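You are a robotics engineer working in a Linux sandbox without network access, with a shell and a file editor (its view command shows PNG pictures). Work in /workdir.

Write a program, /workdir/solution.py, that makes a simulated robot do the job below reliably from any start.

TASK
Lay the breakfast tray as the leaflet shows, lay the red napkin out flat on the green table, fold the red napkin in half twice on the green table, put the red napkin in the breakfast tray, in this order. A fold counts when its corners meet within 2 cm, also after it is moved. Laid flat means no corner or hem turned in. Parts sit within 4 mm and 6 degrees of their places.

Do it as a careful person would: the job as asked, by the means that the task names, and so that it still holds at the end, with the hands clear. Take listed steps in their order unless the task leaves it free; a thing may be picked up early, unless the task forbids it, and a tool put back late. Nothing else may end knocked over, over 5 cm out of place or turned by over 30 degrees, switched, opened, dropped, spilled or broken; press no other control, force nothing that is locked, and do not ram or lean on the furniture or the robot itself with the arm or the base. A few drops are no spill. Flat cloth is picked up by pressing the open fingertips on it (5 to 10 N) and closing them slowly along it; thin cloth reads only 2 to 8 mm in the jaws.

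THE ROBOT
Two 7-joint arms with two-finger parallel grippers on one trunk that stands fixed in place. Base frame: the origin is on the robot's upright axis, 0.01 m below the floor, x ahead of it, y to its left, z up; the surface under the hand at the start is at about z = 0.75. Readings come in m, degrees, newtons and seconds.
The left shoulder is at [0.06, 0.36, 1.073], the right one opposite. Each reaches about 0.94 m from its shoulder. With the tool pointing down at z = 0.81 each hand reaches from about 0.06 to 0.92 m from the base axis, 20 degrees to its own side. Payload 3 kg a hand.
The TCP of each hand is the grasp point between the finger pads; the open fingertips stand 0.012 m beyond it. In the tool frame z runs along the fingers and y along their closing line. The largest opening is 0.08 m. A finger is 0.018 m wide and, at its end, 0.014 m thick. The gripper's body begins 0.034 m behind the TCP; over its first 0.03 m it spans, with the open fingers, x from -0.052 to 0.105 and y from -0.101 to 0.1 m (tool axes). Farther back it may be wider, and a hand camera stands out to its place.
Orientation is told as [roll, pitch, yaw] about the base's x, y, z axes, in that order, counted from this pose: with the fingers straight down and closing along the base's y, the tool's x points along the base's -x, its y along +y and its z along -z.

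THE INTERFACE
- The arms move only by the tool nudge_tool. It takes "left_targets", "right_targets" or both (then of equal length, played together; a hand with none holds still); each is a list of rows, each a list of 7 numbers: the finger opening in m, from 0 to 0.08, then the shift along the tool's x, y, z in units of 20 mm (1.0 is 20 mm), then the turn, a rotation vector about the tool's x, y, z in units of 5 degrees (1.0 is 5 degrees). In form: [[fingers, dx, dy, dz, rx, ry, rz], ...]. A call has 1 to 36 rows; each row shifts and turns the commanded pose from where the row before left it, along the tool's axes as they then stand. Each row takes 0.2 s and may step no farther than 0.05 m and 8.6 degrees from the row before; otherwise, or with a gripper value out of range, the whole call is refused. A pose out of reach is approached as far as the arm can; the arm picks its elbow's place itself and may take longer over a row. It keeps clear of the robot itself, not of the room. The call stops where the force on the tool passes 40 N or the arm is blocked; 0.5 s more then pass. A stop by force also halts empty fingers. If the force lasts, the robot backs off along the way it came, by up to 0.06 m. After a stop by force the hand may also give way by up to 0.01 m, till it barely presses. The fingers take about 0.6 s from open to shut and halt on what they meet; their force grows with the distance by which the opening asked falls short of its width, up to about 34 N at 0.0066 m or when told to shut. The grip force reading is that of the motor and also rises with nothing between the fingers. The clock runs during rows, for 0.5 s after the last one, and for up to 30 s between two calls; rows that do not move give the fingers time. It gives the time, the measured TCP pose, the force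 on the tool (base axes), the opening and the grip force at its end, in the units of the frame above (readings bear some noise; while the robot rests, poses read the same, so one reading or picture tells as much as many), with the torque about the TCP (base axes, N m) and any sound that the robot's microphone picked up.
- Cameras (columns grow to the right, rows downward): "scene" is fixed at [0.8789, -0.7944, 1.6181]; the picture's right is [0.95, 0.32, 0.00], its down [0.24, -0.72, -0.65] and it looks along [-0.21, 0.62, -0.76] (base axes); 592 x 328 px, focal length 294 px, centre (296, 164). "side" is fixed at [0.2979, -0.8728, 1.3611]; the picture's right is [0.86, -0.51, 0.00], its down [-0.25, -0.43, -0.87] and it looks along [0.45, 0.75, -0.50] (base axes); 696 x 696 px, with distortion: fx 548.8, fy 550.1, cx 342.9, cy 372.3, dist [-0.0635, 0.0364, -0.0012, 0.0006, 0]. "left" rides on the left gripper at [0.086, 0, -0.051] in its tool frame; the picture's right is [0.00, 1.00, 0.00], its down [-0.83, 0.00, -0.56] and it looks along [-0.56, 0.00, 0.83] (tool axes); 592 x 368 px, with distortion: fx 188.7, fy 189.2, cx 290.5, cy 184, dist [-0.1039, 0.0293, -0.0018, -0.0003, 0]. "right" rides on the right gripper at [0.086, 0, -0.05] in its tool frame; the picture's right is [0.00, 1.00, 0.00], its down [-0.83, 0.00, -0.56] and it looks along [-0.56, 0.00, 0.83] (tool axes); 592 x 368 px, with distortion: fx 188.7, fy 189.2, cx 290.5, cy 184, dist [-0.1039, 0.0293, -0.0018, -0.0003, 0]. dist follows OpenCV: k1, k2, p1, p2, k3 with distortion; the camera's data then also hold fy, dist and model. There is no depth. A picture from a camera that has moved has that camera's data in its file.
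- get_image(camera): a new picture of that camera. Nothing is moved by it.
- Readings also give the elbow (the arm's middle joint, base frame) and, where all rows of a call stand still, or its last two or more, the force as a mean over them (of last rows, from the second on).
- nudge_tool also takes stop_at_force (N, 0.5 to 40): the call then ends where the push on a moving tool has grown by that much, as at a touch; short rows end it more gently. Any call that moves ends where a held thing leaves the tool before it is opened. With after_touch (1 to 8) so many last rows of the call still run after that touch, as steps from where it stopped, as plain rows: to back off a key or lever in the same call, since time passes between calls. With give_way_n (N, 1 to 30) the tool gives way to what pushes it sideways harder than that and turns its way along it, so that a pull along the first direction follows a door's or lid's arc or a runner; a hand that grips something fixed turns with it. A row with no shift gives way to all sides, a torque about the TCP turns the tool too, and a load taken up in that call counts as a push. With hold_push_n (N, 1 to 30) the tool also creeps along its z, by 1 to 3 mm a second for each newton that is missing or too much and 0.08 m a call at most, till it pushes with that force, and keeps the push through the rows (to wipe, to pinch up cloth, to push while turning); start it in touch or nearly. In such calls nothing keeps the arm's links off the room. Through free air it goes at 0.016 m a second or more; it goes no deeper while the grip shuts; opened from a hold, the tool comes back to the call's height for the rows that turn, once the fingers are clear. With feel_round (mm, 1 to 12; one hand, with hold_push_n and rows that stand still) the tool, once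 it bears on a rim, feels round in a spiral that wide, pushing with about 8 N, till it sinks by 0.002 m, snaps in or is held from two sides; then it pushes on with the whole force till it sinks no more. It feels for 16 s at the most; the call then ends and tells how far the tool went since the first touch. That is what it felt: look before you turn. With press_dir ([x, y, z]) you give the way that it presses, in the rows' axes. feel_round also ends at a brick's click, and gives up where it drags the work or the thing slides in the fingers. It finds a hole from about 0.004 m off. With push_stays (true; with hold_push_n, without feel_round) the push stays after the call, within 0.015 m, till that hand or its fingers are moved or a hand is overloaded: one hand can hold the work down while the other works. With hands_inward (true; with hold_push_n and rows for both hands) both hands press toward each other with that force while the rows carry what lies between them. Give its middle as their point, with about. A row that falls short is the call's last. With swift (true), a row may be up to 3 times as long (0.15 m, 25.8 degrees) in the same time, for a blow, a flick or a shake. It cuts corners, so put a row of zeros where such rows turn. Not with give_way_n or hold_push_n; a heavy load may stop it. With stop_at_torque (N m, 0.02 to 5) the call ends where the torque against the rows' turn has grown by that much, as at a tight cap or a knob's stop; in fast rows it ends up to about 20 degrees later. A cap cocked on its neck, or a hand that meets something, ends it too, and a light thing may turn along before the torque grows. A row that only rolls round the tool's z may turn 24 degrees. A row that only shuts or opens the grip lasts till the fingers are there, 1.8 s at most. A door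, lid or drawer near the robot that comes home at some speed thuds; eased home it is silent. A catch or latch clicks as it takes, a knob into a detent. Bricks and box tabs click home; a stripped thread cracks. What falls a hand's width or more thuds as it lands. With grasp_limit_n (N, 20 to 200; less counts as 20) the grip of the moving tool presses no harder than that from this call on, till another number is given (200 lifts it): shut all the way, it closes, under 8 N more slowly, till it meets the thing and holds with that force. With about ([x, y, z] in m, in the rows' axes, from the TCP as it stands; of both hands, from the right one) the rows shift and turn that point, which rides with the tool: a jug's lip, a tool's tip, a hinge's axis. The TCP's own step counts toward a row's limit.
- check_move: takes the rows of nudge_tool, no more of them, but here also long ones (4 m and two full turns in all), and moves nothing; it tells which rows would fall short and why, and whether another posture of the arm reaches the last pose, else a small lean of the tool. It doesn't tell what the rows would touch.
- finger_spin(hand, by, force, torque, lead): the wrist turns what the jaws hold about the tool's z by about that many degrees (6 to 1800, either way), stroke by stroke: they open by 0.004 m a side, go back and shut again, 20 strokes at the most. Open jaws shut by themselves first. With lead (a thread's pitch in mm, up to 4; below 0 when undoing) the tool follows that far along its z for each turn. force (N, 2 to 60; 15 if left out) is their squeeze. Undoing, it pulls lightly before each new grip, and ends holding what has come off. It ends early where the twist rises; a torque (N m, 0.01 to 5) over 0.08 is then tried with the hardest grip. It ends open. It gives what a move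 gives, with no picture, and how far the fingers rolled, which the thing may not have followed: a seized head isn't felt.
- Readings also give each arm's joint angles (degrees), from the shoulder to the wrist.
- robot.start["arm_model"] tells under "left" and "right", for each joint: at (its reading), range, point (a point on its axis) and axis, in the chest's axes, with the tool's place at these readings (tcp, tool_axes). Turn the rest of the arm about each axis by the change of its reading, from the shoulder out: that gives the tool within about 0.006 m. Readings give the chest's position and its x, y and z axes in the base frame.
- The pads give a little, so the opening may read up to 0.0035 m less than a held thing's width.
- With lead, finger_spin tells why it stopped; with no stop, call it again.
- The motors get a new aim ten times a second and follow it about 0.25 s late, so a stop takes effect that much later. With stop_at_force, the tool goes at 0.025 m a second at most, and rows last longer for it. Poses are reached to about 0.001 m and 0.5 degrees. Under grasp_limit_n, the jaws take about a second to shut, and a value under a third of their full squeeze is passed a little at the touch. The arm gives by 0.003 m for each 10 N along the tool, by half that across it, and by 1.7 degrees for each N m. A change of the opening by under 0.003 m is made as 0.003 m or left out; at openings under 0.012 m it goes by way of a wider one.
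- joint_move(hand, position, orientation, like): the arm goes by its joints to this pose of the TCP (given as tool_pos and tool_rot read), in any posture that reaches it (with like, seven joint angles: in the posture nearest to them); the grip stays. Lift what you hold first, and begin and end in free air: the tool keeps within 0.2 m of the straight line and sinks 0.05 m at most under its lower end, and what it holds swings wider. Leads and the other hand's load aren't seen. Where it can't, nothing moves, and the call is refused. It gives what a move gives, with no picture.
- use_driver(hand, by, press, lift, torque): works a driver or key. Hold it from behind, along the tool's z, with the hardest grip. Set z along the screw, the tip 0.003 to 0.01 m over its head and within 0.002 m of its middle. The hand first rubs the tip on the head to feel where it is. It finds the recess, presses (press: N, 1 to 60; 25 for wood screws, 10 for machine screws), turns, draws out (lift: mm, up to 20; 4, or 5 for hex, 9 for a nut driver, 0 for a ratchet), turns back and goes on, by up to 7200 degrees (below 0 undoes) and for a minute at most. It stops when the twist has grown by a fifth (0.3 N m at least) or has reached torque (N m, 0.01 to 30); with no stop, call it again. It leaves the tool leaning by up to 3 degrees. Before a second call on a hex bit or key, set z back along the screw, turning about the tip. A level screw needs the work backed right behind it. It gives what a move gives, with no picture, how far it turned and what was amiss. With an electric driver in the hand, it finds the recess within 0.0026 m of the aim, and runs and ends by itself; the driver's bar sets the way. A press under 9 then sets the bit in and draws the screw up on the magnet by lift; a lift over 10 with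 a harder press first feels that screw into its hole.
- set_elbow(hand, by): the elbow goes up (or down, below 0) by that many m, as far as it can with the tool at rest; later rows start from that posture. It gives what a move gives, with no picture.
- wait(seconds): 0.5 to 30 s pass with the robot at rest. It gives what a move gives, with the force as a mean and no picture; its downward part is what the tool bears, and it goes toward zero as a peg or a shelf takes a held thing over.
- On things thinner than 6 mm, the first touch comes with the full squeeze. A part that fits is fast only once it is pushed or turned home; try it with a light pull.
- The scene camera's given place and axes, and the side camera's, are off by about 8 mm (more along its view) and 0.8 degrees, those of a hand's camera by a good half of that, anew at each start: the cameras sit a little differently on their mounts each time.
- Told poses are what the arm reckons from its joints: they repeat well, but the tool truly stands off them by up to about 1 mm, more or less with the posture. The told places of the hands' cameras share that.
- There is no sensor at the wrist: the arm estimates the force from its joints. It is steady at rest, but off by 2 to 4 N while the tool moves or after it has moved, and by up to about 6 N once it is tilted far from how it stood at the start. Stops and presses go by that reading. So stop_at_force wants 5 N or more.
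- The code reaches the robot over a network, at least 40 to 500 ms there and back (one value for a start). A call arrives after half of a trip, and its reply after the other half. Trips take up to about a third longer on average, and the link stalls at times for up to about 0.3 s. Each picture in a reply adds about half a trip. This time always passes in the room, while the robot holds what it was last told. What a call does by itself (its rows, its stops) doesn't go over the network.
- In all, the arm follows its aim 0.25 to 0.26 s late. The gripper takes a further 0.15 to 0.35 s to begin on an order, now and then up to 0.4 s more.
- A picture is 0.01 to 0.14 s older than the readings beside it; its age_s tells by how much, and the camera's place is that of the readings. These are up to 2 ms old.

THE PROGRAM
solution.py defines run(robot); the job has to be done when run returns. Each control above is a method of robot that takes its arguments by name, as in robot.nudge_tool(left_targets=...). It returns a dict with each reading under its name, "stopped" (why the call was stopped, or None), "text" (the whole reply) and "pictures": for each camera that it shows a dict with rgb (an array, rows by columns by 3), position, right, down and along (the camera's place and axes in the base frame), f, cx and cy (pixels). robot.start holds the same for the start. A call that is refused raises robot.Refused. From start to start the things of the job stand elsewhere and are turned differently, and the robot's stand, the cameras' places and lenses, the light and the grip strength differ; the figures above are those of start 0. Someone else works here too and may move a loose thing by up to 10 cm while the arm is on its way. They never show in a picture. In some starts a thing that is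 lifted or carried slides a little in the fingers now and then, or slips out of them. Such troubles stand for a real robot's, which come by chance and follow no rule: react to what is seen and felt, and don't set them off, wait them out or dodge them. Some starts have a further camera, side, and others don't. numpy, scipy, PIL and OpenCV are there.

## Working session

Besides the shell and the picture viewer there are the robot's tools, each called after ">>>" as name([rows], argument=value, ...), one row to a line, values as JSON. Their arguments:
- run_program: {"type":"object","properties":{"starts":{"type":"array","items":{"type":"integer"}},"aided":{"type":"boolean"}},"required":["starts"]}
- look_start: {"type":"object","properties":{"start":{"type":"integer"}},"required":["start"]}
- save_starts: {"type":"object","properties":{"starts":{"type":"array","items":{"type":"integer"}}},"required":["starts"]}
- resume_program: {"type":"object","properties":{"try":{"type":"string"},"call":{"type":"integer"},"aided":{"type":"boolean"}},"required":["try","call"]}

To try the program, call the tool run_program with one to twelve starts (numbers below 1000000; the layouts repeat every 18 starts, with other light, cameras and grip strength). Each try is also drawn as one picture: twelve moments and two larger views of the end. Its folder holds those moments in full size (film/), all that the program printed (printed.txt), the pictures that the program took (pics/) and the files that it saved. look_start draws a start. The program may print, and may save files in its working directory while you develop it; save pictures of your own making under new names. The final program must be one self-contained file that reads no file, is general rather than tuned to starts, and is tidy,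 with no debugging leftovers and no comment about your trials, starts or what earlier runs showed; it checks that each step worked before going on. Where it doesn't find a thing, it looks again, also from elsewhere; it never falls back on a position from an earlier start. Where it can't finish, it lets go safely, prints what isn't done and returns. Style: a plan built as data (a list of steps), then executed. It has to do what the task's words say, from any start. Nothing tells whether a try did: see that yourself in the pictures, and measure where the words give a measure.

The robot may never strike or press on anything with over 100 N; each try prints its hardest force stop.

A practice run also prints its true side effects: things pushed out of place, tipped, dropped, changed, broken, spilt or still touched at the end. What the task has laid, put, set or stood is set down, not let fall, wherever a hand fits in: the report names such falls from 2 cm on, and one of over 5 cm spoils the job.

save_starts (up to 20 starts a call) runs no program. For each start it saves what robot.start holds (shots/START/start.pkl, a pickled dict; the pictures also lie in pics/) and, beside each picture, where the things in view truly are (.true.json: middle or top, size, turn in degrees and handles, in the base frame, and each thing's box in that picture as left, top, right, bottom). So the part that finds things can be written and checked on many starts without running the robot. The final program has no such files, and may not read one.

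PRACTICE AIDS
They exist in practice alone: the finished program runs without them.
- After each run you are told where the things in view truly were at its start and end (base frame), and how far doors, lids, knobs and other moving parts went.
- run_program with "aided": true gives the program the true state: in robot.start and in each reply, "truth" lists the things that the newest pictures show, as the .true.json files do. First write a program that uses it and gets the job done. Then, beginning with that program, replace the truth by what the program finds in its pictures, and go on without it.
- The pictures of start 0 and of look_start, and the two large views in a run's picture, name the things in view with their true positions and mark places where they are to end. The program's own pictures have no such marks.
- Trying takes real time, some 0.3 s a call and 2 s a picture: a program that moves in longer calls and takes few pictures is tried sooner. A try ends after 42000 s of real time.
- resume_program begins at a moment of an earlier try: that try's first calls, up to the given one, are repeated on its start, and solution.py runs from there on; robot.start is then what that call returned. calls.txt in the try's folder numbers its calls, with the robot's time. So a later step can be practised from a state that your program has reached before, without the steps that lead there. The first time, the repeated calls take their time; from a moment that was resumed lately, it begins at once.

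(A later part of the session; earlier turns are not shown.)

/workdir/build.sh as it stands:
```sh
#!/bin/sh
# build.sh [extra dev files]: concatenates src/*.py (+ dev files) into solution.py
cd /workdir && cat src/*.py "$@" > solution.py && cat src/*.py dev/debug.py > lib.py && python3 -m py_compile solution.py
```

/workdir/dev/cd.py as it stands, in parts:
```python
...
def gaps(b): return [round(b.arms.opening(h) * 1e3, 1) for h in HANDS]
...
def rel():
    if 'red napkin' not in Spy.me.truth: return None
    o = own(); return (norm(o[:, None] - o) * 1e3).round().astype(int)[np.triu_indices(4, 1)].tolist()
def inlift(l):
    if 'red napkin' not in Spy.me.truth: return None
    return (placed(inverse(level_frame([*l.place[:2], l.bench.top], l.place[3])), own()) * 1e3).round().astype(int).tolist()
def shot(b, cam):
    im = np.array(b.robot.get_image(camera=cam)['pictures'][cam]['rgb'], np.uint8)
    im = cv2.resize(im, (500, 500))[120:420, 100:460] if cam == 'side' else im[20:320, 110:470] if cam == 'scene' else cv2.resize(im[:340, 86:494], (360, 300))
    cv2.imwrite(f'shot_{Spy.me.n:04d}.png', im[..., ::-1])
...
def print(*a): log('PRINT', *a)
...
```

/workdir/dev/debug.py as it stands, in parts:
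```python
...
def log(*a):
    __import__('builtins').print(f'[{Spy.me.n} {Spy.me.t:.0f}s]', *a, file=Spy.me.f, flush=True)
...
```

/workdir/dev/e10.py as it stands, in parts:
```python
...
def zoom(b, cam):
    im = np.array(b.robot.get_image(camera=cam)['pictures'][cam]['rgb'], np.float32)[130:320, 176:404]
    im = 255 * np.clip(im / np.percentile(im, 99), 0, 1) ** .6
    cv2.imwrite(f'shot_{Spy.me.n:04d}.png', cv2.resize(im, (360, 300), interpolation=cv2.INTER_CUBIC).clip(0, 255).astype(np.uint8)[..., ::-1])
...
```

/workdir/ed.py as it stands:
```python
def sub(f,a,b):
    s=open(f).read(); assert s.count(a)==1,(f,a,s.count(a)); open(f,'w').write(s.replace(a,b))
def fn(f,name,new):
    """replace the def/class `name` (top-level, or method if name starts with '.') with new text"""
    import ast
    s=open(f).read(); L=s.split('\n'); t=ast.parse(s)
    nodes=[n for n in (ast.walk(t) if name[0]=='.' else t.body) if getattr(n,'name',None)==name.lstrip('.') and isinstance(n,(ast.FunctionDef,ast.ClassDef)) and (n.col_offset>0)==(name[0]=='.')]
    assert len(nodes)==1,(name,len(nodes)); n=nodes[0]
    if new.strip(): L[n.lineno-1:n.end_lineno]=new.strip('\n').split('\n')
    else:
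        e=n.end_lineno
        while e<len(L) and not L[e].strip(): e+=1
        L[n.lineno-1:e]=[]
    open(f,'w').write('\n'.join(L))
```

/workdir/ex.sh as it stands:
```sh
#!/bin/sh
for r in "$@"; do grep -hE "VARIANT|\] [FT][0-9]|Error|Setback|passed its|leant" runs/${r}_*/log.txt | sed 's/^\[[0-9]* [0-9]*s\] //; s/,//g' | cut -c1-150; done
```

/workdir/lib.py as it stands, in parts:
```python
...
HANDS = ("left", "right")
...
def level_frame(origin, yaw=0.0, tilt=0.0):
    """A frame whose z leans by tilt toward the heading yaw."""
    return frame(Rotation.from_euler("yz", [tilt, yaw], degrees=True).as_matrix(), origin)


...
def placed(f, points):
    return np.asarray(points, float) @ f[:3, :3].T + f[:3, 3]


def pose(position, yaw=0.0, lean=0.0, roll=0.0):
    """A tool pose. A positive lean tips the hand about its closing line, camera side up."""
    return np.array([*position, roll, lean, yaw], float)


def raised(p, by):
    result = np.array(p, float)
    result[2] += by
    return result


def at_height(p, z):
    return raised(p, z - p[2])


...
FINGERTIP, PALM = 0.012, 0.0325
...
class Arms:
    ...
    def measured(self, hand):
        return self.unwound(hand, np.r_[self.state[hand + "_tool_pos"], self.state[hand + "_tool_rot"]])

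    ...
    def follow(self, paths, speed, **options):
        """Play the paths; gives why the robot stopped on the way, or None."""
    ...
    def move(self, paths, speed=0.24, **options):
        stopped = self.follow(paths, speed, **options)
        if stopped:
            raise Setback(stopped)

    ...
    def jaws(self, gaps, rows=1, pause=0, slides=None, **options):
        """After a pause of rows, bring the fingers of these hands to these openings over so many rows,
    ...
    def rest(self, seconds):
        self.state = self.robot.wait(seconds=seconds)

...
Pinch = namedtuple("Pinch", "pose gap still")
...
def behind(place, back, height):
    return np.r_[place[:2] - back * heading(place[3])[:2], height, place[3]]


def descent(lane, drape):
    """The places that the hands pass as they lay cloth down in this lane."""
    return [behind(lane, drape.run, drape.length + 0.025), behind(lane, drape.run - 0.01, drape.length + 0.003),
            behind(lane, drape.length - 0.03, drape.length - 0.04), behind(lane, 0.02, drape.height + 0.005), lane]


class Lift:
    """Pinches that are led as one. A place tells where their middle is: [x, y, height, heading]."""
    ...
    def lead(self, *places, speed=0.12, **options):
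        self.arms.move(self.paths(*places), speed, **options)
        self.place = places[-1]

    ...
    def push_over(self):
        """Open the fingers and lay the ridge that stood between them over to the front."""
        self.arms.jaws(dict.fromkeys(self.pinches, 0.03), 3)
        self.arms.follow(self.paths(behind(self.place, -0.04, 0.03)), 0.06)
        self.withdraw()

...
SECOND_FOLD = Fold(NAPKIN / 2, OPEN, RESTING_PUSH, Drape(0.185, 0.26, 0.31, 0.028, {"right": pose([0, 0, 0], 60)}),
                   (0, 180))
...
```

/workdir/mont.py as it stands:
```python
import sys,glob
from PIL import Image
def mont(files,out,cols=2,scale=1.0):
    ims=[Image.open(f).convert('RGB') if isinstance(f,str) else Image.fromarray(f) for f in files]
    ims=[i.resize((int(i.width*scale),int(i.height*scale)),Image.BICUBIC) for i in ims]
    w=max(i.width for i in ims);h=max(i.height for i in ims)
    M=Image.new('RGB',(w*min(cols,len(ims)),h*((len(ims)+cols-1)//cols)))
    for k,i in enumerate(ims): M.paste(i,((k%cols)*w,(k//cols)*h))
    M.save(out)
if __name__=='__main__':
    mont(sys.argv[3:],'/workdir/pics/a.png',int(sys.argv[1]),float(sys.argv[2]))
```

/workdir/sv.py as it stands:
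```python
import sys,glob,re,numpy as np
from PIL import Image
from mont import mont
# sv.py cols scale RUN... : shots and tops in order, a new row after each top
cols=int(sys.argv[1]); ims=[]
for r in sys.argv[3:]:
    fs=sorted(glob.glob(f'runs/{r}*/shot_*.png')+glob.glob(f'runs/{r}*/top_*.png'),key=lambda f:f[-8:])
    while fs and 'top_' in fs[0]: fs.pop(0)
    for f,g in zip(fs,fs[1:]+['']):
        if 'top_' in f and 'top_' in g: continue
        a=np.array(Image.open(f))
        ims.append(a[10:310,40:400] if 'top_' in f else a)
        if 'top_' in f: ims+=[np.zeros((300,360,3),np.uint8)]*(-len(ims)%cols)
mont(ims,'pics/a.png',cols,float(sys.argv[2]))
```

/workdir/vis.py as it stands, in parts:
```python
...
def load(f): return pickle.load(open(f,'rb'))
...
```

```bash
cd /workdir; ./ex.sh 066 067 | cut -c1-200;  python3 sv.py 5 0.9 066 067
```

```text
VARIANT {'f': 'in_place'}
F0 [[182 92 0] [-183 94 0] [-185 97 1] [186 92 0]] [0.0 -0.07]
F1 0 [[141 95 0] [-155 88 0] [-148 96 0] [145 94 0]] [2.8 3.2] [-0.02 -0.12]
F2 0.04 [[135 97 0] [-150 86 0] [-144 92 0] [138 96 1]] [2.8 3.2]
F2 0.08 [[118 94 0] [-125 85 0] [-121 93 0] [121 92 1]] [2.8 3.2]
F2 0.14 [[56 95 0] [-52 87 0] [-50 96 0] [60 92 1]] [2.8 3.2]
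F2 0.21 [[10 96 53] [-14 69 30] [-14 92 46] [14 88 50]] [2.8 3.2]
VARIANT {'f': 'in_place' 'steps': [0.08 0.07 0.055 0.04 0.025 0.012 0]}
F0 [[182 92 0] [-183 94 0] [-185 97 1] [186 92 0]] [0.0 -0.07]
F1 0.08 [[182 92 0] [-183 94 0] [-185 97 1] [185 93 0]] [80.0 80.0] [0.03 -0.05]
F1 0.07 [[176 92 0] [-179 93 0] [-180 98 1] [179 93 0]] [68.3 68.6] [-0.08 -0.04]
F1 0.055 [[167 93 0] [-171 94 0] [-172 98 1] [172 93 0]] [55.3 52.8] [-0.21 -0.1]
F1 0.04 [[160 93 0] [-164 93 0] [-164 98 1] [163 93 0]] [39.5 37.8] [-0.13 -0.02]
F1 0.025 [[153 94 0] [-158 92 0] [-157 98 0] [157 93 0]] [23.4 23.1] [-0.17 -0.11]
F1 0.012 [[147 93 0] [-153 91 0] [-151 97 0] [150 92 0]] [10.9 10.1] [-0.12 -0.04]
F1 0 [[143 94 0] [-153 89 0] [-148 97 0] [148 92 0]] [3.2 3.2] [-0.15 -0.04]
F2 0.04 [[137 95 0] [-149 86 0] [-144 94 0] [140 93 0]] [3.2 3.2]
F2 0.08 [[114 95 0] [-124 87 0] [-122 94 0] [118 92 0]] [3.2 3.2]
F2 0.14 [[54 95 0] [-48 89 0] [-47 98 0] [59 92 1]] [3.2 3.2]
F2 0.21 [[12 98 55] [-10 72 32] [-14 95 49] [15 91 52]] [3.2 3.2]
```

View /workdir/pics/a.png

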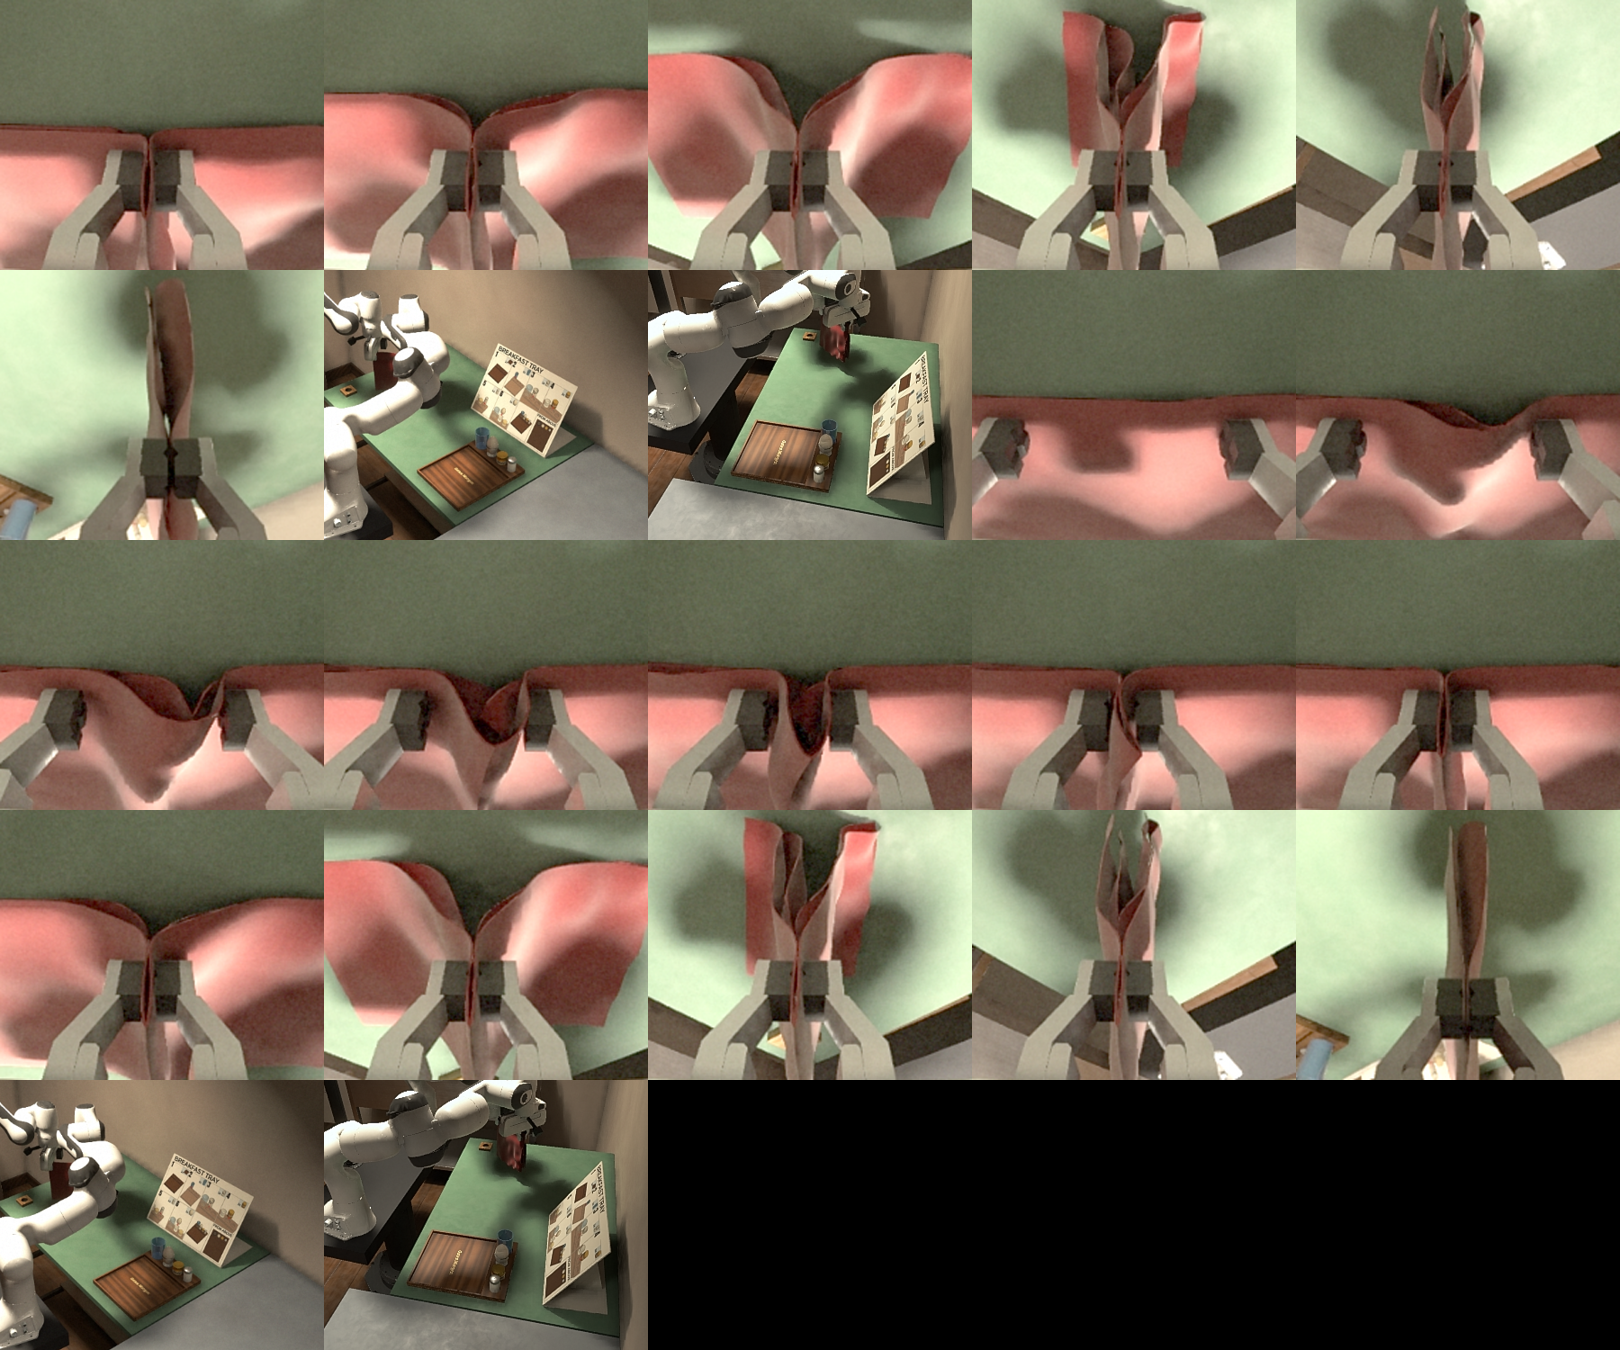

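```bash
cd /workdir && ./ex.sh 035 036 037 | cut -c1-130 | head -40; grep -n "def \|seq" dev/e7.py | head -20
```

```text
VARIANT {'push': 20 'tg': 0.07}
F0 [[-178 92 5] [183 89 1] [188 88 0] [-186 86 0]]
F1 [[-128 104 4] [161 89 1] [165 88 0] [-161 84 9]] [6.3 4.6]
F2 [[-15 112 47] [11 88 22] [8 90 17] [-19 84 20]]
F3 [24 28 36 11 20 11]
T0 [[-74 106 1] [-81 83 0] [-92 85 1] [-99 81 8]]
T1 [[-79 108 2] [-89 86 0] [-100 87 1] [-106 84 7]] [80.0 2.8]
T2 [[-82 108 7] [-117 90 15] [-119 89 19] [-110 80 20]] [40 43 41 5 14 13] [80.0 2.8]
T3 [[-83 108 8] [-117 90 18] [-120 89 21] [-111 80 20]] [39 43 41 4 12 13]
VARIANT {'first': 0.05 'tg': 0.06 'rel': 'po'}
F0 [[-178 93 5] [184 88 1] [188 87 0] [-186 87 0]]
F1a [[-174 76 5] [179 72 1] [183 71 0] [-181 69 1]]
F1 [[-158 92 5] [123 91 1] [159 91 0] [-168 86 1]] [2.4 5.3]
F2 [[-23 88 33] [17 84 46] [14 80 22] [-19 79 24]]
F3 [55 8 10 56 61 7]
T0 [[-87 88 8] [-37 73 0] [-91 85 0] [-96 83 3]]
T1 [[-89 88 6] [-43 74 0] [-97 87 0] [-102 85 3]] [80.0 6.3]
T2 [[-75 109 10] [-115 90 6] [-121 85 21] [-121 80 25]] [44 53 57 17 22 6] [80.0 4.2]
T3 [[-71 109 10] [-115 89 6] [-121 84 21] [-122 80 24]] [48 57 60 17 21 5]
VARIANT {'gap': 0.04 'push': 15 'tg': 0.05}
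F0 [[-178 93 5] [184 88 1] [188 87 0] [-186 87 0]]
F1 [[-160 91 6] [165 88 1] [170 88 0] [-169 85 1]] [1.8 2.4]
F2 [[-4 85 25] [7 66 24] [40 43 0] [-37 32 0]]
F3 [25 63 88 59 95 47]
2:def variant():
4:def inframe(f): return (placed(inverse(f), own()) * 1e3).round().astype(int).tolist()
5:def squeeze(b, pinches, push, rows=12, to=0.0):
7:def transport(b, P):
39:def press_drag(b, packet, goals, yaw):
45:def by_corner(b, P):
63:def run(robot):
92:        def at(fw, z, tip, yaw=0): return tipped(pose(placed(ref, [fw, .08, z]), p0[5] + yaw), out, tip)
```

```bash
cd /workdir
python3 - <<'E'
from ed import *
fn('dev/e10.py','in_place','''
def sequence(b, l, V, C, O):
    a = b.arms
    for gc, go, push in V['seq']:
        g = {h: x for h, x in ((C, gc), (O, go)) if x is not None}
        n = max(2, round(max(abs(a.gap[h] - x) for h, x in g.items()) / V.get('rate', .006)))
        if push: a.jaws(g, n, 6, dict.fromkeys(g, 0), hold_push_n=push, grasp_limit_n=21, push_stays=True)
        else: a.jaws(g, n, grasp_limit_n=21)
        zoom(b, O); log('F1', inlift(l), gaps(b))
def in_place(b, V):
    a = b.arms; b.reaching = lambda h, p, y: pose(p, y)
    l = Lift(b, {h: Pinch(at_height(a.aim[h], b.top + FINGERTIP), a.gap[h], 0) for h in HANDS}, a.aim['left'][5] - 90)
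    a.jaws(dict(zip(HANDS, V['g0'])), 3)
    sequence(b, l, V, 'left', 'right')
    a.aim = {h: a.measured(h) for h in HANDS}
    a.follow({h: [raised(a.aim[h], .008)] for h in HANDS}, .02)
    l.offsets['right'][2] += V.get('dz', 0)
    for z in (.14, .21): l.lead(behind(l.place, 0, z), speed=.08); zoom(b, 'right')
    a.rest(1.5); log('F2', inlift(l), rel())
''')
E
./build.sh dev/debug.py dev/cd.py dev/e10.py
cat > dev/queue.json <<'E'
[{"f":"in_place","g0":[0.08,0.055],"seq":[[0.045,0.055,5],[0.02,0.035,5],[0,0,5]],"dz":0.015},
{"f":"in_place","g0":[0.08,0.06],"seq":[[0.04,null,5],[0,null,5],[null,0,0]],"dz":0.01},
{"f":"in_place","g0":[0.08,0.08],"seq":[[0.05,0.08,5],[0.01,0.04,5],[0,0,5]]}]
E
```

```text
(no output)
```

>>> resume_program(try="065_start7", call=348, aided=true)

```text
start 7: the program ran to its end; ended at 706 s after 16 calls; force stops 0; side effects: red napkin is still touched; picture: runs/068_start7/film.png
truly, at the start (base frame, m): blue juice glass middle [0.682, 0.247, 0.79], turned -34.0 degrees; white egg cup middle [0.599, 0.129, 0.775], turned 44.0 degrees; small honey jar middle [0.743, 0.006, 0.772], turned -94.0 degrees; salt shaker middle [0.455, 0.145, 0.781], turned -88.0 degrees; white egg middle [0.517, 0.248, 0.768], turned 46.0 degrees; red napkin middle [0.606, -0.141, 0.769], its own corners [[0.62, -0.041, 0.756], [0.515, -0.115, 0.753], [0.532, -0.257, 0.749], [0.705, -0.144, 0.749]], 31% lying open; green table top [0.658, -0.129, 0.749], turned -88.0 degrees; breakfast tray top [0.488, -0.461, 0.755], turned -88.0 degrees; egg rest middle [0.391, 0.27, 0.756], turned -88.0 degrees; breakfast tray middle [0.522, -0.46, 0.758], turned -88.0 degrees
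truly, at the end (base frame, m): blue juice glass middle [0.638, -0.375, 0.796], turned -35.0 degrees; white egg cup middle [0.641, -0.434, 0.781], turned -61.0 degrees; small honey jar middle [0.644, -0.491, 0.778], turned -49.0 degrees; salt shaker middle [0.646, -0.544, 0.787], turned -43.0 degrees; white egg middle [0.641, -0.434, 0.819], turned -148.0 degrees; red napkin middle [0.548, 0.102, 0.877], its own corners [[0.62, 0.039, 0.796], [0.605, 0.056, 0.789], [0.608, 0.056, 0.791], [0.607, 0.034, 0.795]], 7% lying open; green table top [0.658, -0.129, 0.749], turned -88.0 degrees; breakfast tray top [0.488, -0.462, 0.755], turned -88.0 degrees; egg rest middle [0.391, 0.27, 0.756], turned -88.0 degrees
```

>>> resume_program(try="065_start7", call=348, aided=true)

```text
start 7: the program ran to its end; ended at 703 s after 16 calls; force stops 0; side effects: red napkin is still touched; picture: runs/069_start7/film.png
truly, at the start (base frame, m): blue juice glass middle [0.682, 0.247, 0.79], turned -34.0 degrees; white egg cup middle [0.599, 0.129, 0.775], turned 44.0 degrees; small honey jar middle [0.743, 0.006, 0.772], turned -94.0 degrees; salt shaker middle [0.455, 0.145, 0.781], turned -88.0 degrees; white egg middle [0.517, 0.248, 0.768], turned 46.0 degrees; red napkin middle [0.606, -0.141, 0.769], its own corners [[0.62, -0.041, 0.756], [0.515, -0.115, 0.753], [0.532, -0.257, 0.749], [0.705, -0.144, 0.749]], 31% lying open; green table top [0.658, -0.129, 0.749], turned -88.0 degrees; breakfast tray top [0.488, -0.461, 0.755], turned -88.0 degrees; egg rest middle [0.391, 0.27, 0.756], turned -88.0 degrees; breakfast tray middle [0.522, -0.46, 0.758], turned -88.0 degrees
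truly, at the end (base frame, m): blue juice glass middle [0.638, -0.375, 0.796], turned -35.0 degrees; white egg cup middle [0.641, -0.434, 0.781], turned -61.0 degrees; small honey jar middle [0.644, -0.491, 0.778], turned -49.0 degrees; salt shaker middle [0.646, -0.544, 0.787], turned -43.0 degrees; white egg middle [0.641, -0.434, 0.819], turned -148.0 degrees; red napkin middle [0.527, 0.127, 0.859], its own corners [[0.518, 0.078, 0.749], [0.577, 0.127, 0.749], [0.602, 0.075, 0.785], [0.603, 0.063, 0.788]], 11% lying open; green table top [0.658, -0.129, 0.749], turned -88.0 degrees; breakfast tray top [0.488, -0.462, 0.755], turned -88.0 degrees; egg rest middle [0.391, 0.27, 0.756], turned -88.0 degrees
```

>>> resume_program(try="065_start7", call=348, aided=true)

```text
start 7: the program ran to its end; ended at 711 s after 16 calls; force stops 0; side effects: red napkin is still touched; picture: runs/070_start7/film.png
truly, at the start (base frame, m): blue juice glass middle [0.682, 0.247, 0.79], turned -34.0 degrees; white egg cup middle [0.599, 0.129, 0.775], turned 44.0 degrees; small honey jar middle [0.743, 0.006, 0.772], turned -94.0 degrees; salt shaker middle [0.455, 0.145, 0.781], turned -88.0 degrees; white egg middle [0.517, 0.248, 0.768], turned 46.0 degrees; red napkin middle [0.606, -0.141, 0.769], its own corners [[0.62, -0.041, 0.756], [0.515, -0.115, 0.753], [0.532, -0.257, 0.749], [0.705, -0.144, 0.749]], 31% lying open; green table top [0.658, -0.129, 0.749], turned -88.0 degrees; breakfast tray top [0.488, -0.461, 0.755], turned -88.0 degrees; egg rest middle [0.391, 0.27, 0.756], turned -88.0 degrees; breakfast tray middle [0.522, -0.46, 0.758], turned -88.0 degrees
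truly, at the end (base frame, m): blue juice glass middle [0.638, -0.375, 0.796], turned -35.0 degrees; white egg cup middle [0.641, -0.434, 0.781], turned -61.0 degrees; small honey jar middle [0.644, -0.491, 0.778], turned -49.0 degrees; salt shaker middle [0.646, -0.544, 0.787], turned -43.0 degrees; white egg middle [0.641, -0.434, 0.819], turned -148.0 degrees; red napkin middle [0.552, 0.102, 0.881], its own corners [[0.617, 0.022, 0.805], [0.613, 0.057, 0.797], [0.617, 0.057, 0.797], [0.612, 0.024, 0.804]], 7% lying open; green table top [0.658, -0.129, 0.749], turned -88.0 degrees; breakfast tray top [0.488, -0.462, 0.755], turned -88.0 degrees; egg rest middle [0.391, 0.27, 0.756], turned -88.0 degrees
```

```bash
cd /workdir; ./ex.sh 068 069 070 | cut -c1-200;  python3 sv.py 5 0.8 068 069 070
```

```text
VARIANT {'f': 'in_place' 'g0': [0.08 0.055] 'seq': [[0.045 0.055 5] [0.02 0.035 5] [0 0 5]] 'dz': 0.015}
F1 [[179 79 0] [-181 80 0] [-185 84 1] [183 77 0]] [42.0 54.9]
F1 [[171 77 0] [-173 77 0] [-174 82 1] [174 76 0]] [19.2 32.5]
F1 [[161 86 0] [-165 77 0] [-164 83 0] [164 84 0]] [2.8 4.9]
F2 [[-1 105 47] [-3 81 40] [-5 84 42] [12 98 46]] [24 22 15 4 23 22]
VARIANT {'f': 'in_place' 'g0': [0.08 0.06] 'seq': [[0.04 None 5] [0 None 5] [None 0 0]] 'dz': 0.01}
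F1 [[177 77 0] [-182 77 0] [-184 82 1] [181 76 0]] [37.4 59.8]
F1 [[175 66 0] [-178 59 0] [-182 62 1] [177 64 0]] [3.2 59.8]
F1 [[172 69 0] [-178 59 0] [-171 71 0] [168 72 2]] [3.2 2.1]
F2 [[38 3 0] [-37 14 0] [-15 66 36] [-7 75 39]] [77 91 94 68 79 12]
VARIANT {'f': 'in_place' 'g0': [0.08 0.08] 'seq': [[0.05 0.08 5] [0.01 0.04 5] [0 0 5]]}
F1 [[180 81 0] [-183 83 0] [-185 87 1] [183 80 0]] [47.9 80.0]
F1 [[161 82 0] [-164 80 0] [-164 85 0] [165 80 0]] [10.5 40.3]
F1 [[137 101 0] [-148 92 0] [-147 96 0] [141 98 1]] [2.8 3.5]
F2 [[13 114 56] [-10 87 48] [-13 90 48] [15 108 55]] [36 36 6 4 33 33]
```

View /workdir/pics/a.png

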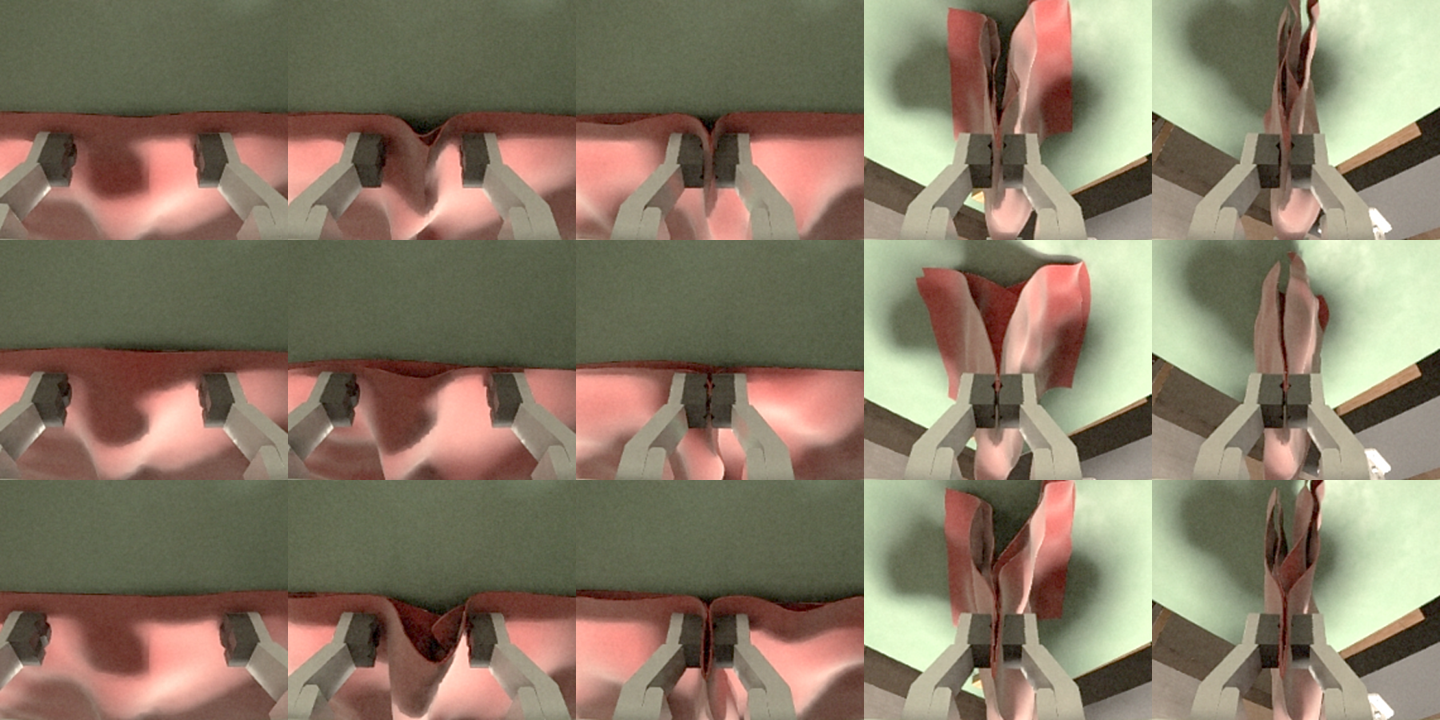

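```bash
cd /workdir
python3 - <<'E'
from ed import *
fn('dev/e10.py','sequence','''
def sequence(b, l, V, C, O):
    a = b.arms
    for gc, go, push in V['seq']:
        g = {h: x for h, x in ((C, gc), (O, go)) if x is not None}
        n = max(2, round(max(abs(a.gap[h] - x) for h, x in g.items()) / V.get('rate', .005)))
        if push > 0: a.jaws(g, n, 6, dict.fromkeys(g, 0), hold_push_n=push, grasp_limit_n=21, push_stays=True)
        else:
            a.follow({h: [raised(a.aim[h], -push)] for h in g}, .02); a.jaws(g, n, grasp_limit_n=21)
        zoom(b, O); log('F1', inlift(l), gaps(b), [round(float(1e3 * (a.measured(h)[2] - b.top - FINGERTIP)), 1) for h in HANDS])
''')
fn('dev/e10.py','in_place','''
def in_place(b, V):
    a = b.arms; b.reaching = lambda h, p, y: pose(p, y)
    l = Lift(b, {h: Pinch(at_height(a.aim[h], b.top + FINGERTIP), a.gap[h], 0) for h in HANDS}, a.aim['left'][5] + 270)
    a.gap.update(zip(HANDS, V['g0']))
    a.move({h: [a.aim[h] + np.r_[placed(level_frame([0, 0, 0], a.aim[h][5]), [*d, 0]), 0, 0, 0]] for h, d in zip(HANDS, V.get('d', [[0, 0]] * 2))})
    sequence(b, l, V, 'left', 'right')
    a.aim = {h: a.measured(h) for h in HANDS}
    l = Lift(b, {h: Pinch(at_height(a.aim[h], b.top + FINGERTIP), a.gap[h], 0) for h in HANDS}, a.aim['left'][5] + 270)
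    a.follow({h: [raised(a.aim[h], .008)] for h in HANDS}, .02)
    l.lead(behind(l.place, 0, .21), speed=.08); zoom(b, 'right'); zoom(b, 'left'); log('F2', inlift(l))
    start, *onward = descent(np.r_[.385, 0, .028, 182], SECOND_FOLD.drape._replace(run=.315))
    l.lead(start, speed=.2); l.trail = V.get('tilt', 55); l.lead(start); a.rest(1); l.lead(*onward, speed=.08); l.push_over()
    log('F4', inlift(l), rel()); shot(b, 'left')
''')
E
./build.sh dev/debug.py dev/cd.py dev/e10.py
cat > dev/queue.json <<'E'
[{"f":"in_place","g0":[0.05,0.05],"seq":[[0.03,0.03,5],[0,0,5]]},
{"f":"in_place","g0":[0.054,0.054],"seq":[[0.016,0.016,7],[0,0,-0.0015]]}]
E
```

```text
(no output)
```

>>> resume_program(try="065_start7", call=348, aided=true)

```text
start 7: the program ran to its end; ended at 715 s after 20 calls; force stops 0; side effects: none; picture: runs/071_start7/film.png
truly, at the start (base frame, m): blue juice glass middle [0.682, 0.247, 0.79], turned -34.0 degrees; white egg cup middle [0.599, 0.129, 0.775], turned 44.0 degrees; small honey jar middle [0.743, 0.006, 0.772], turned -94.0 degrees; salt shaker middle [0.455, 0.145, 0.781], turned -88.0 degrees; white egg middle [0.517, 0.248, 0.768], turned 46.0 degrees; red napkin middle [0.606, -0.141, 0.769], its own corners [[0.62, -0.041, 0.756], [0.515, -0.115, 0.753], [0.532, -0.257, 0.749], [0.705, -0.144, 0.749]], 31% lying open; green table top [0.658, -0.129, 0.749], turned -88.0 degrees; breakfast tray top [0.488, -0.461, 0.755], turned -88.0 degrees; egg rest middle [0.391, 0.27, 0.756], turned -88.0 degrees; breakfast tray middle [0.522, -0.46, 0.758], turned -88.0 degrees
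truly, at the end (base frame, m): blue juice glass middle [0.638, -0.375, 0.796], turned -35.0 degrees; white egg cup middle [0.641, -0.434, 0.781], turned -61.0 degrees; small honey jar middle [0.644, -0.491, 0.778], turned -49.0 degrees; salt shaker middle [0.646, -0.544, 0.787], turned -43.0 degrees; white egg middle [0.641, -0.434, 0.819], turned -148.0 degrees; red napkin middle [0.458, -0.002, 0.752], its own corners [[0.548, -0.083, 0.75], [0.554, -0.08, 0.75], [0.552, -0.085, 0.75], [0.545, -0.084, 0.749]], 25% lying open; green table top [0.658, -0.129, 0.749], turned -88.0 degrees; breakfast tray top [0.488, -0.462, 0.755], turned -88.0 degrees; egg rest middle [0.391, 0.27, 0.756], turned -88.0 degrees; breakfast tray middle [0.522, -0.46, 0.758], turned -88.0 degrees
```

>>> resume_program(try="065_start7", call=348, aided=true)

```text
start 7: the program ran to its end; ended at 715 s after 21 calls; force stops 0; side effects: none; picture: runs/072_start7/film.png
truly, at the start (base frame, m): blue juice glass middle [0.682, 0.247, 0.79], turned -34.0 degrees; white egg cup middle [0.599, 0.129, 0.775], turned 44.0 degrees; small honey jar middle [0.743, 0.006, 0.772], turned -94.0 degrees; salt shaker middle [0.455, 0.145, 0.781], turned -88.0 degrees; white egg middle [0.517, 0.248, 0.768], turned 46.0 degrees; red napkin middle [0.606, -0.141, 0.769], its own corners [[0.62, -0.041, 0.756], [0.515, -0.115, 0.753], [0.532, -0.257, 0.749], [0.705, -0.144, 0.749]], 31% lying open; green table top [0.658, -0.129, 0.749], turned -88.0 degrees; breakfast tray top [0.488, -0.461, 0.755], turned -88.0 degrees; egg rest middle [0.391, 0.27, 0.756], turned -88.0 degrees; breakfast tray middle [0.522, -0.46, 0.758], turned -88.0 degrees
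truly, at the end (base frame, m): blue juice glass middle [0.638, -0.375, 0.796], turned -35.0 degrees; white egg cup middle [0.641, -0.434, 0.781], turned -61.0 degrees; small honey jar middle [0.644, -0.491, 0.778], turned -49.0 degrees; salt shaker middle [0.646, -0.544, 0.787], turned -43.0 degrees; white egg middle [0.641, -0.434, 0.819], turned -148.0 degrees; red napkin middle [0.456, -0.004, 0.751], its own corners [[0.545, -0.088, 0.751], [0.549, -0.08, 0.751], [0.545, -0.095, 0.751], [0.544, -0.09, 0.749]], 26% lying open; green table top [0.658, -0.129, 0.749], turned -88.0 degrees; breakfast tray top [0.488, -0.462, 0.755], turned -88.0 degrees; egg rest middle [0.391, 0.27, 0.756], turned -88.0 degrees; breakfast tray middle [0.522, -0.46, 0.758], turned -88.0 degrees
```

```bash
cd /workdir; ./ex.sh 071 072 | cut -c1-200;  python3 sv.py 5 0.8 071 072
```

```text
VARIANT {'f': 'in_place' 'g0': [0.05 0.05] 'seq': [[0.03 0.03 5] [0 0 5]]}
F1 [[172 93 0] [-174 95 0] [-175 100 1] [175 92 0]] [29.0 29.0] [1.9 2.7]
F1 [[160 92 0] [-166 90 0] [-166 94 1] [164 91 0]] [2.1 4.6] [2.0 2.5]
F2 [[-1 87 28] [-6 83 25] [-8 88 26] [3 84 28]]
F4 [[-160 89 1] [-166 86 1] [-164 91 1] [-157 90 0]] [7 4 3 5 10 7]
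VARIANT {'f': 'in_place' 'g0': [0.054 0.054] 'seq': [[0.016 0.016 7] [0 0 -0.0015]]}
F1 [[162 92 0] [-165 94 0] [-165 99 1] [166 93 0]] [14.3 15.4] [1.7 2.4]
F1 [[161 92 0] [-165 93 0] [-165 98 0] [164 92 0]] [2.8 5.3] [1.8 2.6]
F2 [[-7 92 31] [-14 87 28] [-12 96 28] [-1 90 31]]
F4 [[-157 94 2] [-161 86 2] [-157 101 2] [-156 95 0]] [9 7 3 16 11 5]
```

View /workdir/pics/a.png

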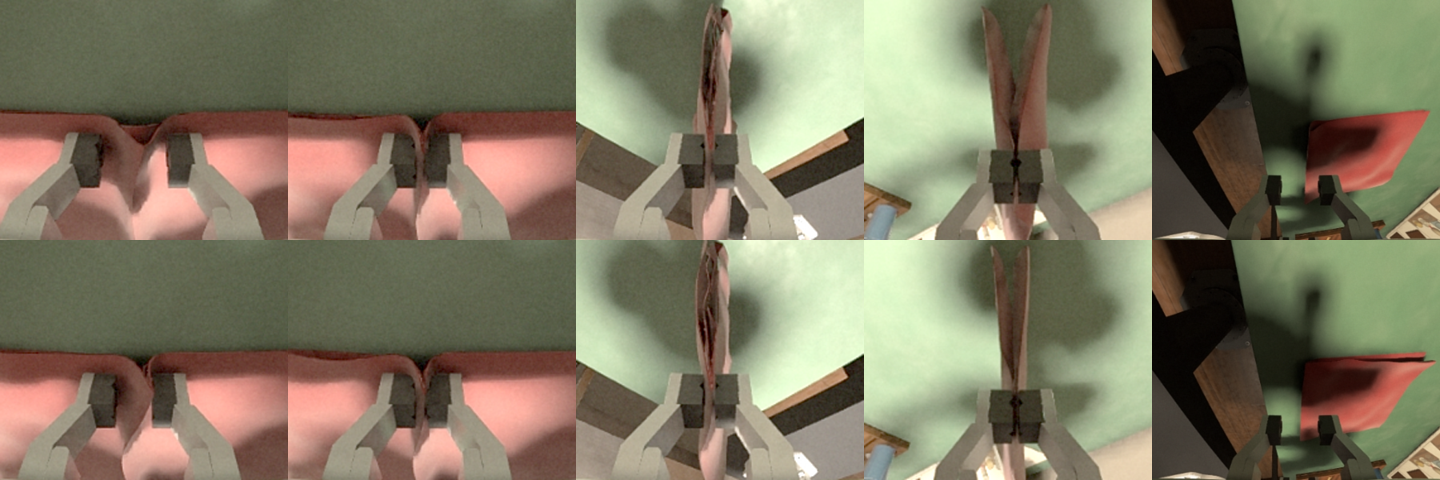

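```bash
cd /workdir
cat t1.py; cat t19.py | head -30; python3 t19.py 2>&1 | tail -32 | cut -c1-150; grep -n "masks\|slopes" src/*.py | cut -c1-120
```

```text
from rv import *
import time,sys
np.set_printoptions(precision=2,suppress=True)
def after_tray(d):
    R=Run('runs/'+d); ks=sorted(R.pics); N=[int(f[-8:-4]) for f in sorted(glob.glob(R.d+'/top_*'))]
    b=bench_of(R,[R.view(k) for k in [k for k in ks if k<N[0]-1][-6:-2]]); b.arms.can_follow=lambda p:True
    b.parts={p:R.true(N[0],p) for p in PARTS}; return R,b
class Fake:
    def __init__(s,f,l,w):
        c=placed(f,[[l/2,w/2,0],[-l/2,w/2,0],[-l/2,-w/2,0],[l/2,-w/2,0]]); s.c=c; s.edge=np.vstack([np.linspace(a,b,50) for a,b in zip(c,np.roll(c,-1,0))]); s.f=f
    def quadrangle(s,facing):
        k=int(round(wrapped(facing-bearing(s.f[:,0]))/90)); c=np.roll(s.c,-k,0); return Quadrangle(c,norm(np.roll(c,-1,0)-c),c,0)
Lift.get_ready=lambda *a:None; Lift.press_and_slide=lambda l,m:print('   ',round(l.span(),3),[(round(p.pose[5]),round(p.pose[4])) for p in l.pinches.values()],end='')
if __name__=='__main__':
  for d in sys.argv[1:]:
    R,b=after_tray(d); yaw=bearing(b.table[:,0]); T=lambda l:f'{(placed(inverse(b.table),l[1][:3])[:2]*100).round().astype(int)}{l[0]:.1f}'
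    st={hand: pose([0, 0.12 * SIDE[hand], 0]) for hand in HANDS}; out=[]
    for w in (0,180):
        l=find_lanes(b,st,BY_A_HEM,[yaw+w])[0]; lane=l[1]; out.append(T(l))
        o=list(lifts_to_fold(b,Fake(level_frame(at_height(behind(lane,.165,0)[:3],b.top),lane[3]),NAPKIN,NAPKIN),FIRST_FOLD)); out.append(f'n{len(o)}'); c=Fake(level_frame(at_height(behind(lane,.165,0)[:3],b.top),lane[3]),NAPKIN,NAPKIN).c; out.append(str([pull_taut(b,c[k::2],.54) for k in (0,1)]))
    if o:
        lift,lane,dr=o[0]; out.append(f'F1 run{dr.run:.2f}'+T(find_lanes(b,lift.stance(),dr,[lane[3]])[0])+f'@{lane[3]-yaw:.0f}'); b.creases=np.r_[lane[3],0]; ns=[]
        for turn,dx,dy in ((0,0,0),(8,0,0),(-8,0,0),(0,.02,0),(0,-.02,0),(0,0,.02),(0,0,-.02)):
            o=list(lifts_to_fold(b,Fake(level_frame(at_height(behind(lane,.078,0)[:3]+[dx,dy,0],b.top),lane[3]+turn),NAPKIN/2,NAPKIN),SECOND_FOLD)); ns.append(len(o))
            if o and len(ns)==1: out.append('F2 '+T(find_lanes(b,o[0][0].stance(),SECOND_FOLD.drape,[o[0][1][3]])[0])+f'@{o[0][1][3]-yaw:.0f}')
        out.append(str(ns))
    print(d[9:],b.table[:2,3],round(yaw),*out,flush=True)
"""silhouette of the folded napkin against the true corner distances"""
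import re,glob,sys,numpy as np
R={1:[],2:[]}
for f in sorted(sum((glob.glob(f'runs/{a}_start*/log.txt') for a in sys.argv[1:]),[])):
    sh=None;pre=None;fold=0;po=None
    for l in open(f):
        m=re.match(r'\[(\d+) (\d+)s\] (.*)',l)
        if not m: continue
        n,t,x=m.groups()
        w=re.match(r'sheet \[\s*(\d+)\s+(\d+)\s+(\d+)\s+(\d+)\] (\d+)',x)
        if w: sh=[int(a) for a in w.groups()]
        elif x.startswith('FOLD '): fold=int(x.split()[1]); po=None
        elif x.startswith('F1 '): pre=sh; f1=np.array(eval(x[3:x.index(']]')+2])); g=x[x.index(']]')+3:]
        elif x.startswith('push_over') and fold: po=np.array(eval(x[10:]))
        elif x.startswith('FOLDED'):
            if po is not None:
                fr=[i for i in range(4) if f1[i][0]>0]; bk=[i for i in range(4) if f1[i][0]<0]; r=sorted(eval(x[7:]))
                e=[(po[i]-po[min(bk,key=lambda j:abs(po[j][1]-po[i][1]))])[:2].tolist() for i in sorted(fr,key=lambda i:-po[i][1])] if fold==1 else (po[fr+bk]-po[bk].mean(0))[:,:2].astype(int).tolist()
                R[fold].append((r[1] if fold==1 else r[-1],e,'pre',pre,'post',sh,g,f[5:-8],n))
            fold=0
for k in R:
    for r in sorted(R[k]): print(k,*[str(a).replace(', ',',') for a in r])
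src/30_view.py:39:        self.slopes = [cv2.Sobel(tones, cv2.CV_32F, dx, 1 - dx, scale=0.125) for dx in (1, 0)]
src/30_view.py:51:        masks = {"green": green, "red": cloth,
src/30_view.py:57:        self.masks = {name: mask.astype(np.float32) for name, mask in masks.items()}
src/30_view.py:103:        return {"seen": seen, **{name: seen & (sample(mask, pixels) > 0.5) for name, mask in self.mas
src/30_view.py:117:        gx, gy = (sample(slope, pixels) for slope in self.slopes)
src/30_view.py:120:        shown = self.shows(pixels) & (sample(self.masks["red"], pixels - 2.5 * out) < 0.5)
```

```bash
cd /workdir && python3 - <<'E'
import glob,pickle,numpy as np
seen={}
for f in sorted(glob.glob('runs/0[3-6]*/data.pkl')):
    s=int(f.split('start')[1].split('/')[0])
    D=pickle.load(open(f,'rb'))
    if D.get('table') is None or len(D['pics'])<60: continue
    t=D['table']; seen[s]=(f.split('/')[1],round(t[0,3],2),round(t[1,3],2),round(np.degrees(np.arctan2(t[1,0],t[0,0]))))
print(' | '.join('%s %.2f %.2f %d'%v for s,v in sorted(seen.items())))
E
cat rv.py | head -40
```

```text
051_start0 0.76 0.03 1 | 051_start1 0.66 -0.17 12 | 042_start2 0.73 0.05 10 | 051_start3 0.60 -0.07 3 | 042_start4 0.75 -0.03 -6 | 042_start5 0.67 -0.15 -12 | 051_start6 0.71 -0.14 -10 | 034_start7 0.66 -0.13 2 | 034_start8 0.65 -0.12 -5 | 042_start9 0.65 -0.06 4 | 042_start10 0.56 -0.14 -2 | 034_start11 0.73 -0.09 6 | 042_start12 0.62 -0.05 4 | 042_start13 0.72 0.07 4 | 032_start14 0.78 -0.07 2 | 032_start16 0.61 -0.27 -5 | 034_start17 0.76 0.07 8 | 063_start19 0.66 -0.17 12 | 051_start20 0.64 -0.01 10 | 051_start27 0.65 -0.06 4 | 051_start28 0.56 -0.34 -2 | 051_start31 0.72 0.07 4 | 051_start32 0.78 -0.07 2 | 051_start34 0.61 -0.27 -5 | 063_start35 0.76 0.07 8
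"""load a run's pictures as Views: R=Run(folder); R.view(n) with n the spy's call number"""
import pickle,glob,os,numpy as np,cv2
from PIL import Image
import lib
from lib import *
from mont import mont
lib.log=lambda *a:None
class Run:
    def __init__(s,d):
        s.d=d; s.D=D=pickle.load(open(d+'/data.pkl','rb'))
        files=sorted([f for f in glob.glob(d+'/pics/*.png') if not os.path.basename(f).startswith('000_')],key=lambda f:int(os.path.basename(f).split('_')[0]))
        ks=sorted(D['pics']); files=files[-len(ks):]
        s.file=dict(zip(ks,files)); s.pics=D['pics']
        s.mount={}
        for h,(t,e) in D['mount'].items(): s.mount[h]=Mount(t); s.mount[h].error=e
        s.table,s.half,s.tray=D['table'],D['half'],D['tray']
    def view(s,n):
        p=dict(s.pics[n]); c=p['cam']; assert c in s.file[n],(c,s.file[n])
        p['rgb']=np.array(Image.open(s.file[n]).convert('RGB'))
        return View(p,s.mount.get(c),float(np.clip(p['read'].get(c+'_finger_gap',.08),0,.08)))
    def truth(s,n): return s.pics[n]['truth']
    def true(s,n,part):
        t=s.truth(n).get(TRUE[part]); return None if t is None else level_frame(t['centre'],t['yaw']-90,t['tilt'])
def draw(v,items,centre=None,half=60,S=5):
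    im=v.rgb.astype(np.uint8)
    if centre is None: x0=y0=0; 
    else:
        c=v.project(np.array(centre)); x0=int(np.clip(c[0]-half,0,im.shape[1]-2*half)); y0=int(np.clip(c[1]-half,0,im.shape[0]-2*half)); im=im[y0:y0+2*half,x0:x0+2*half]
    im=cv2.resize(im,None,fx=S,fy=S,interpolation=cv2.INTER_CUBIC)
    for it in items:
        if len(it)==3: shape,where,col=it; P=placed(where,shape(placed(inverse(where),v.eye)).points)
        else: P,col=it
        for p in v.project(np.array(P,float)): cv2.circle(im,(int((p[0]-x0+.5)*S),int((p[1]-y0+.5)*S)),2,col,-1)
    return im
class FakeArms(Arms):
    def __init__(s):
        s.shoulder={'left':np.array([.06,.36,1.073]),'right':np.array([.06,-.36,1.073])}
def bench_of(R,views):
    b=Bench.__new__(Bench); b.arms=FakeArms(); b.table,b.table_half,b.tray=R.table,R.half,R.tray; b.parts={}; b.tried=[]; b.laid=set(); b.creases=np.zeros(2); b.lays=[]; b.map_table(views); return b
def chart_pic(b):
```

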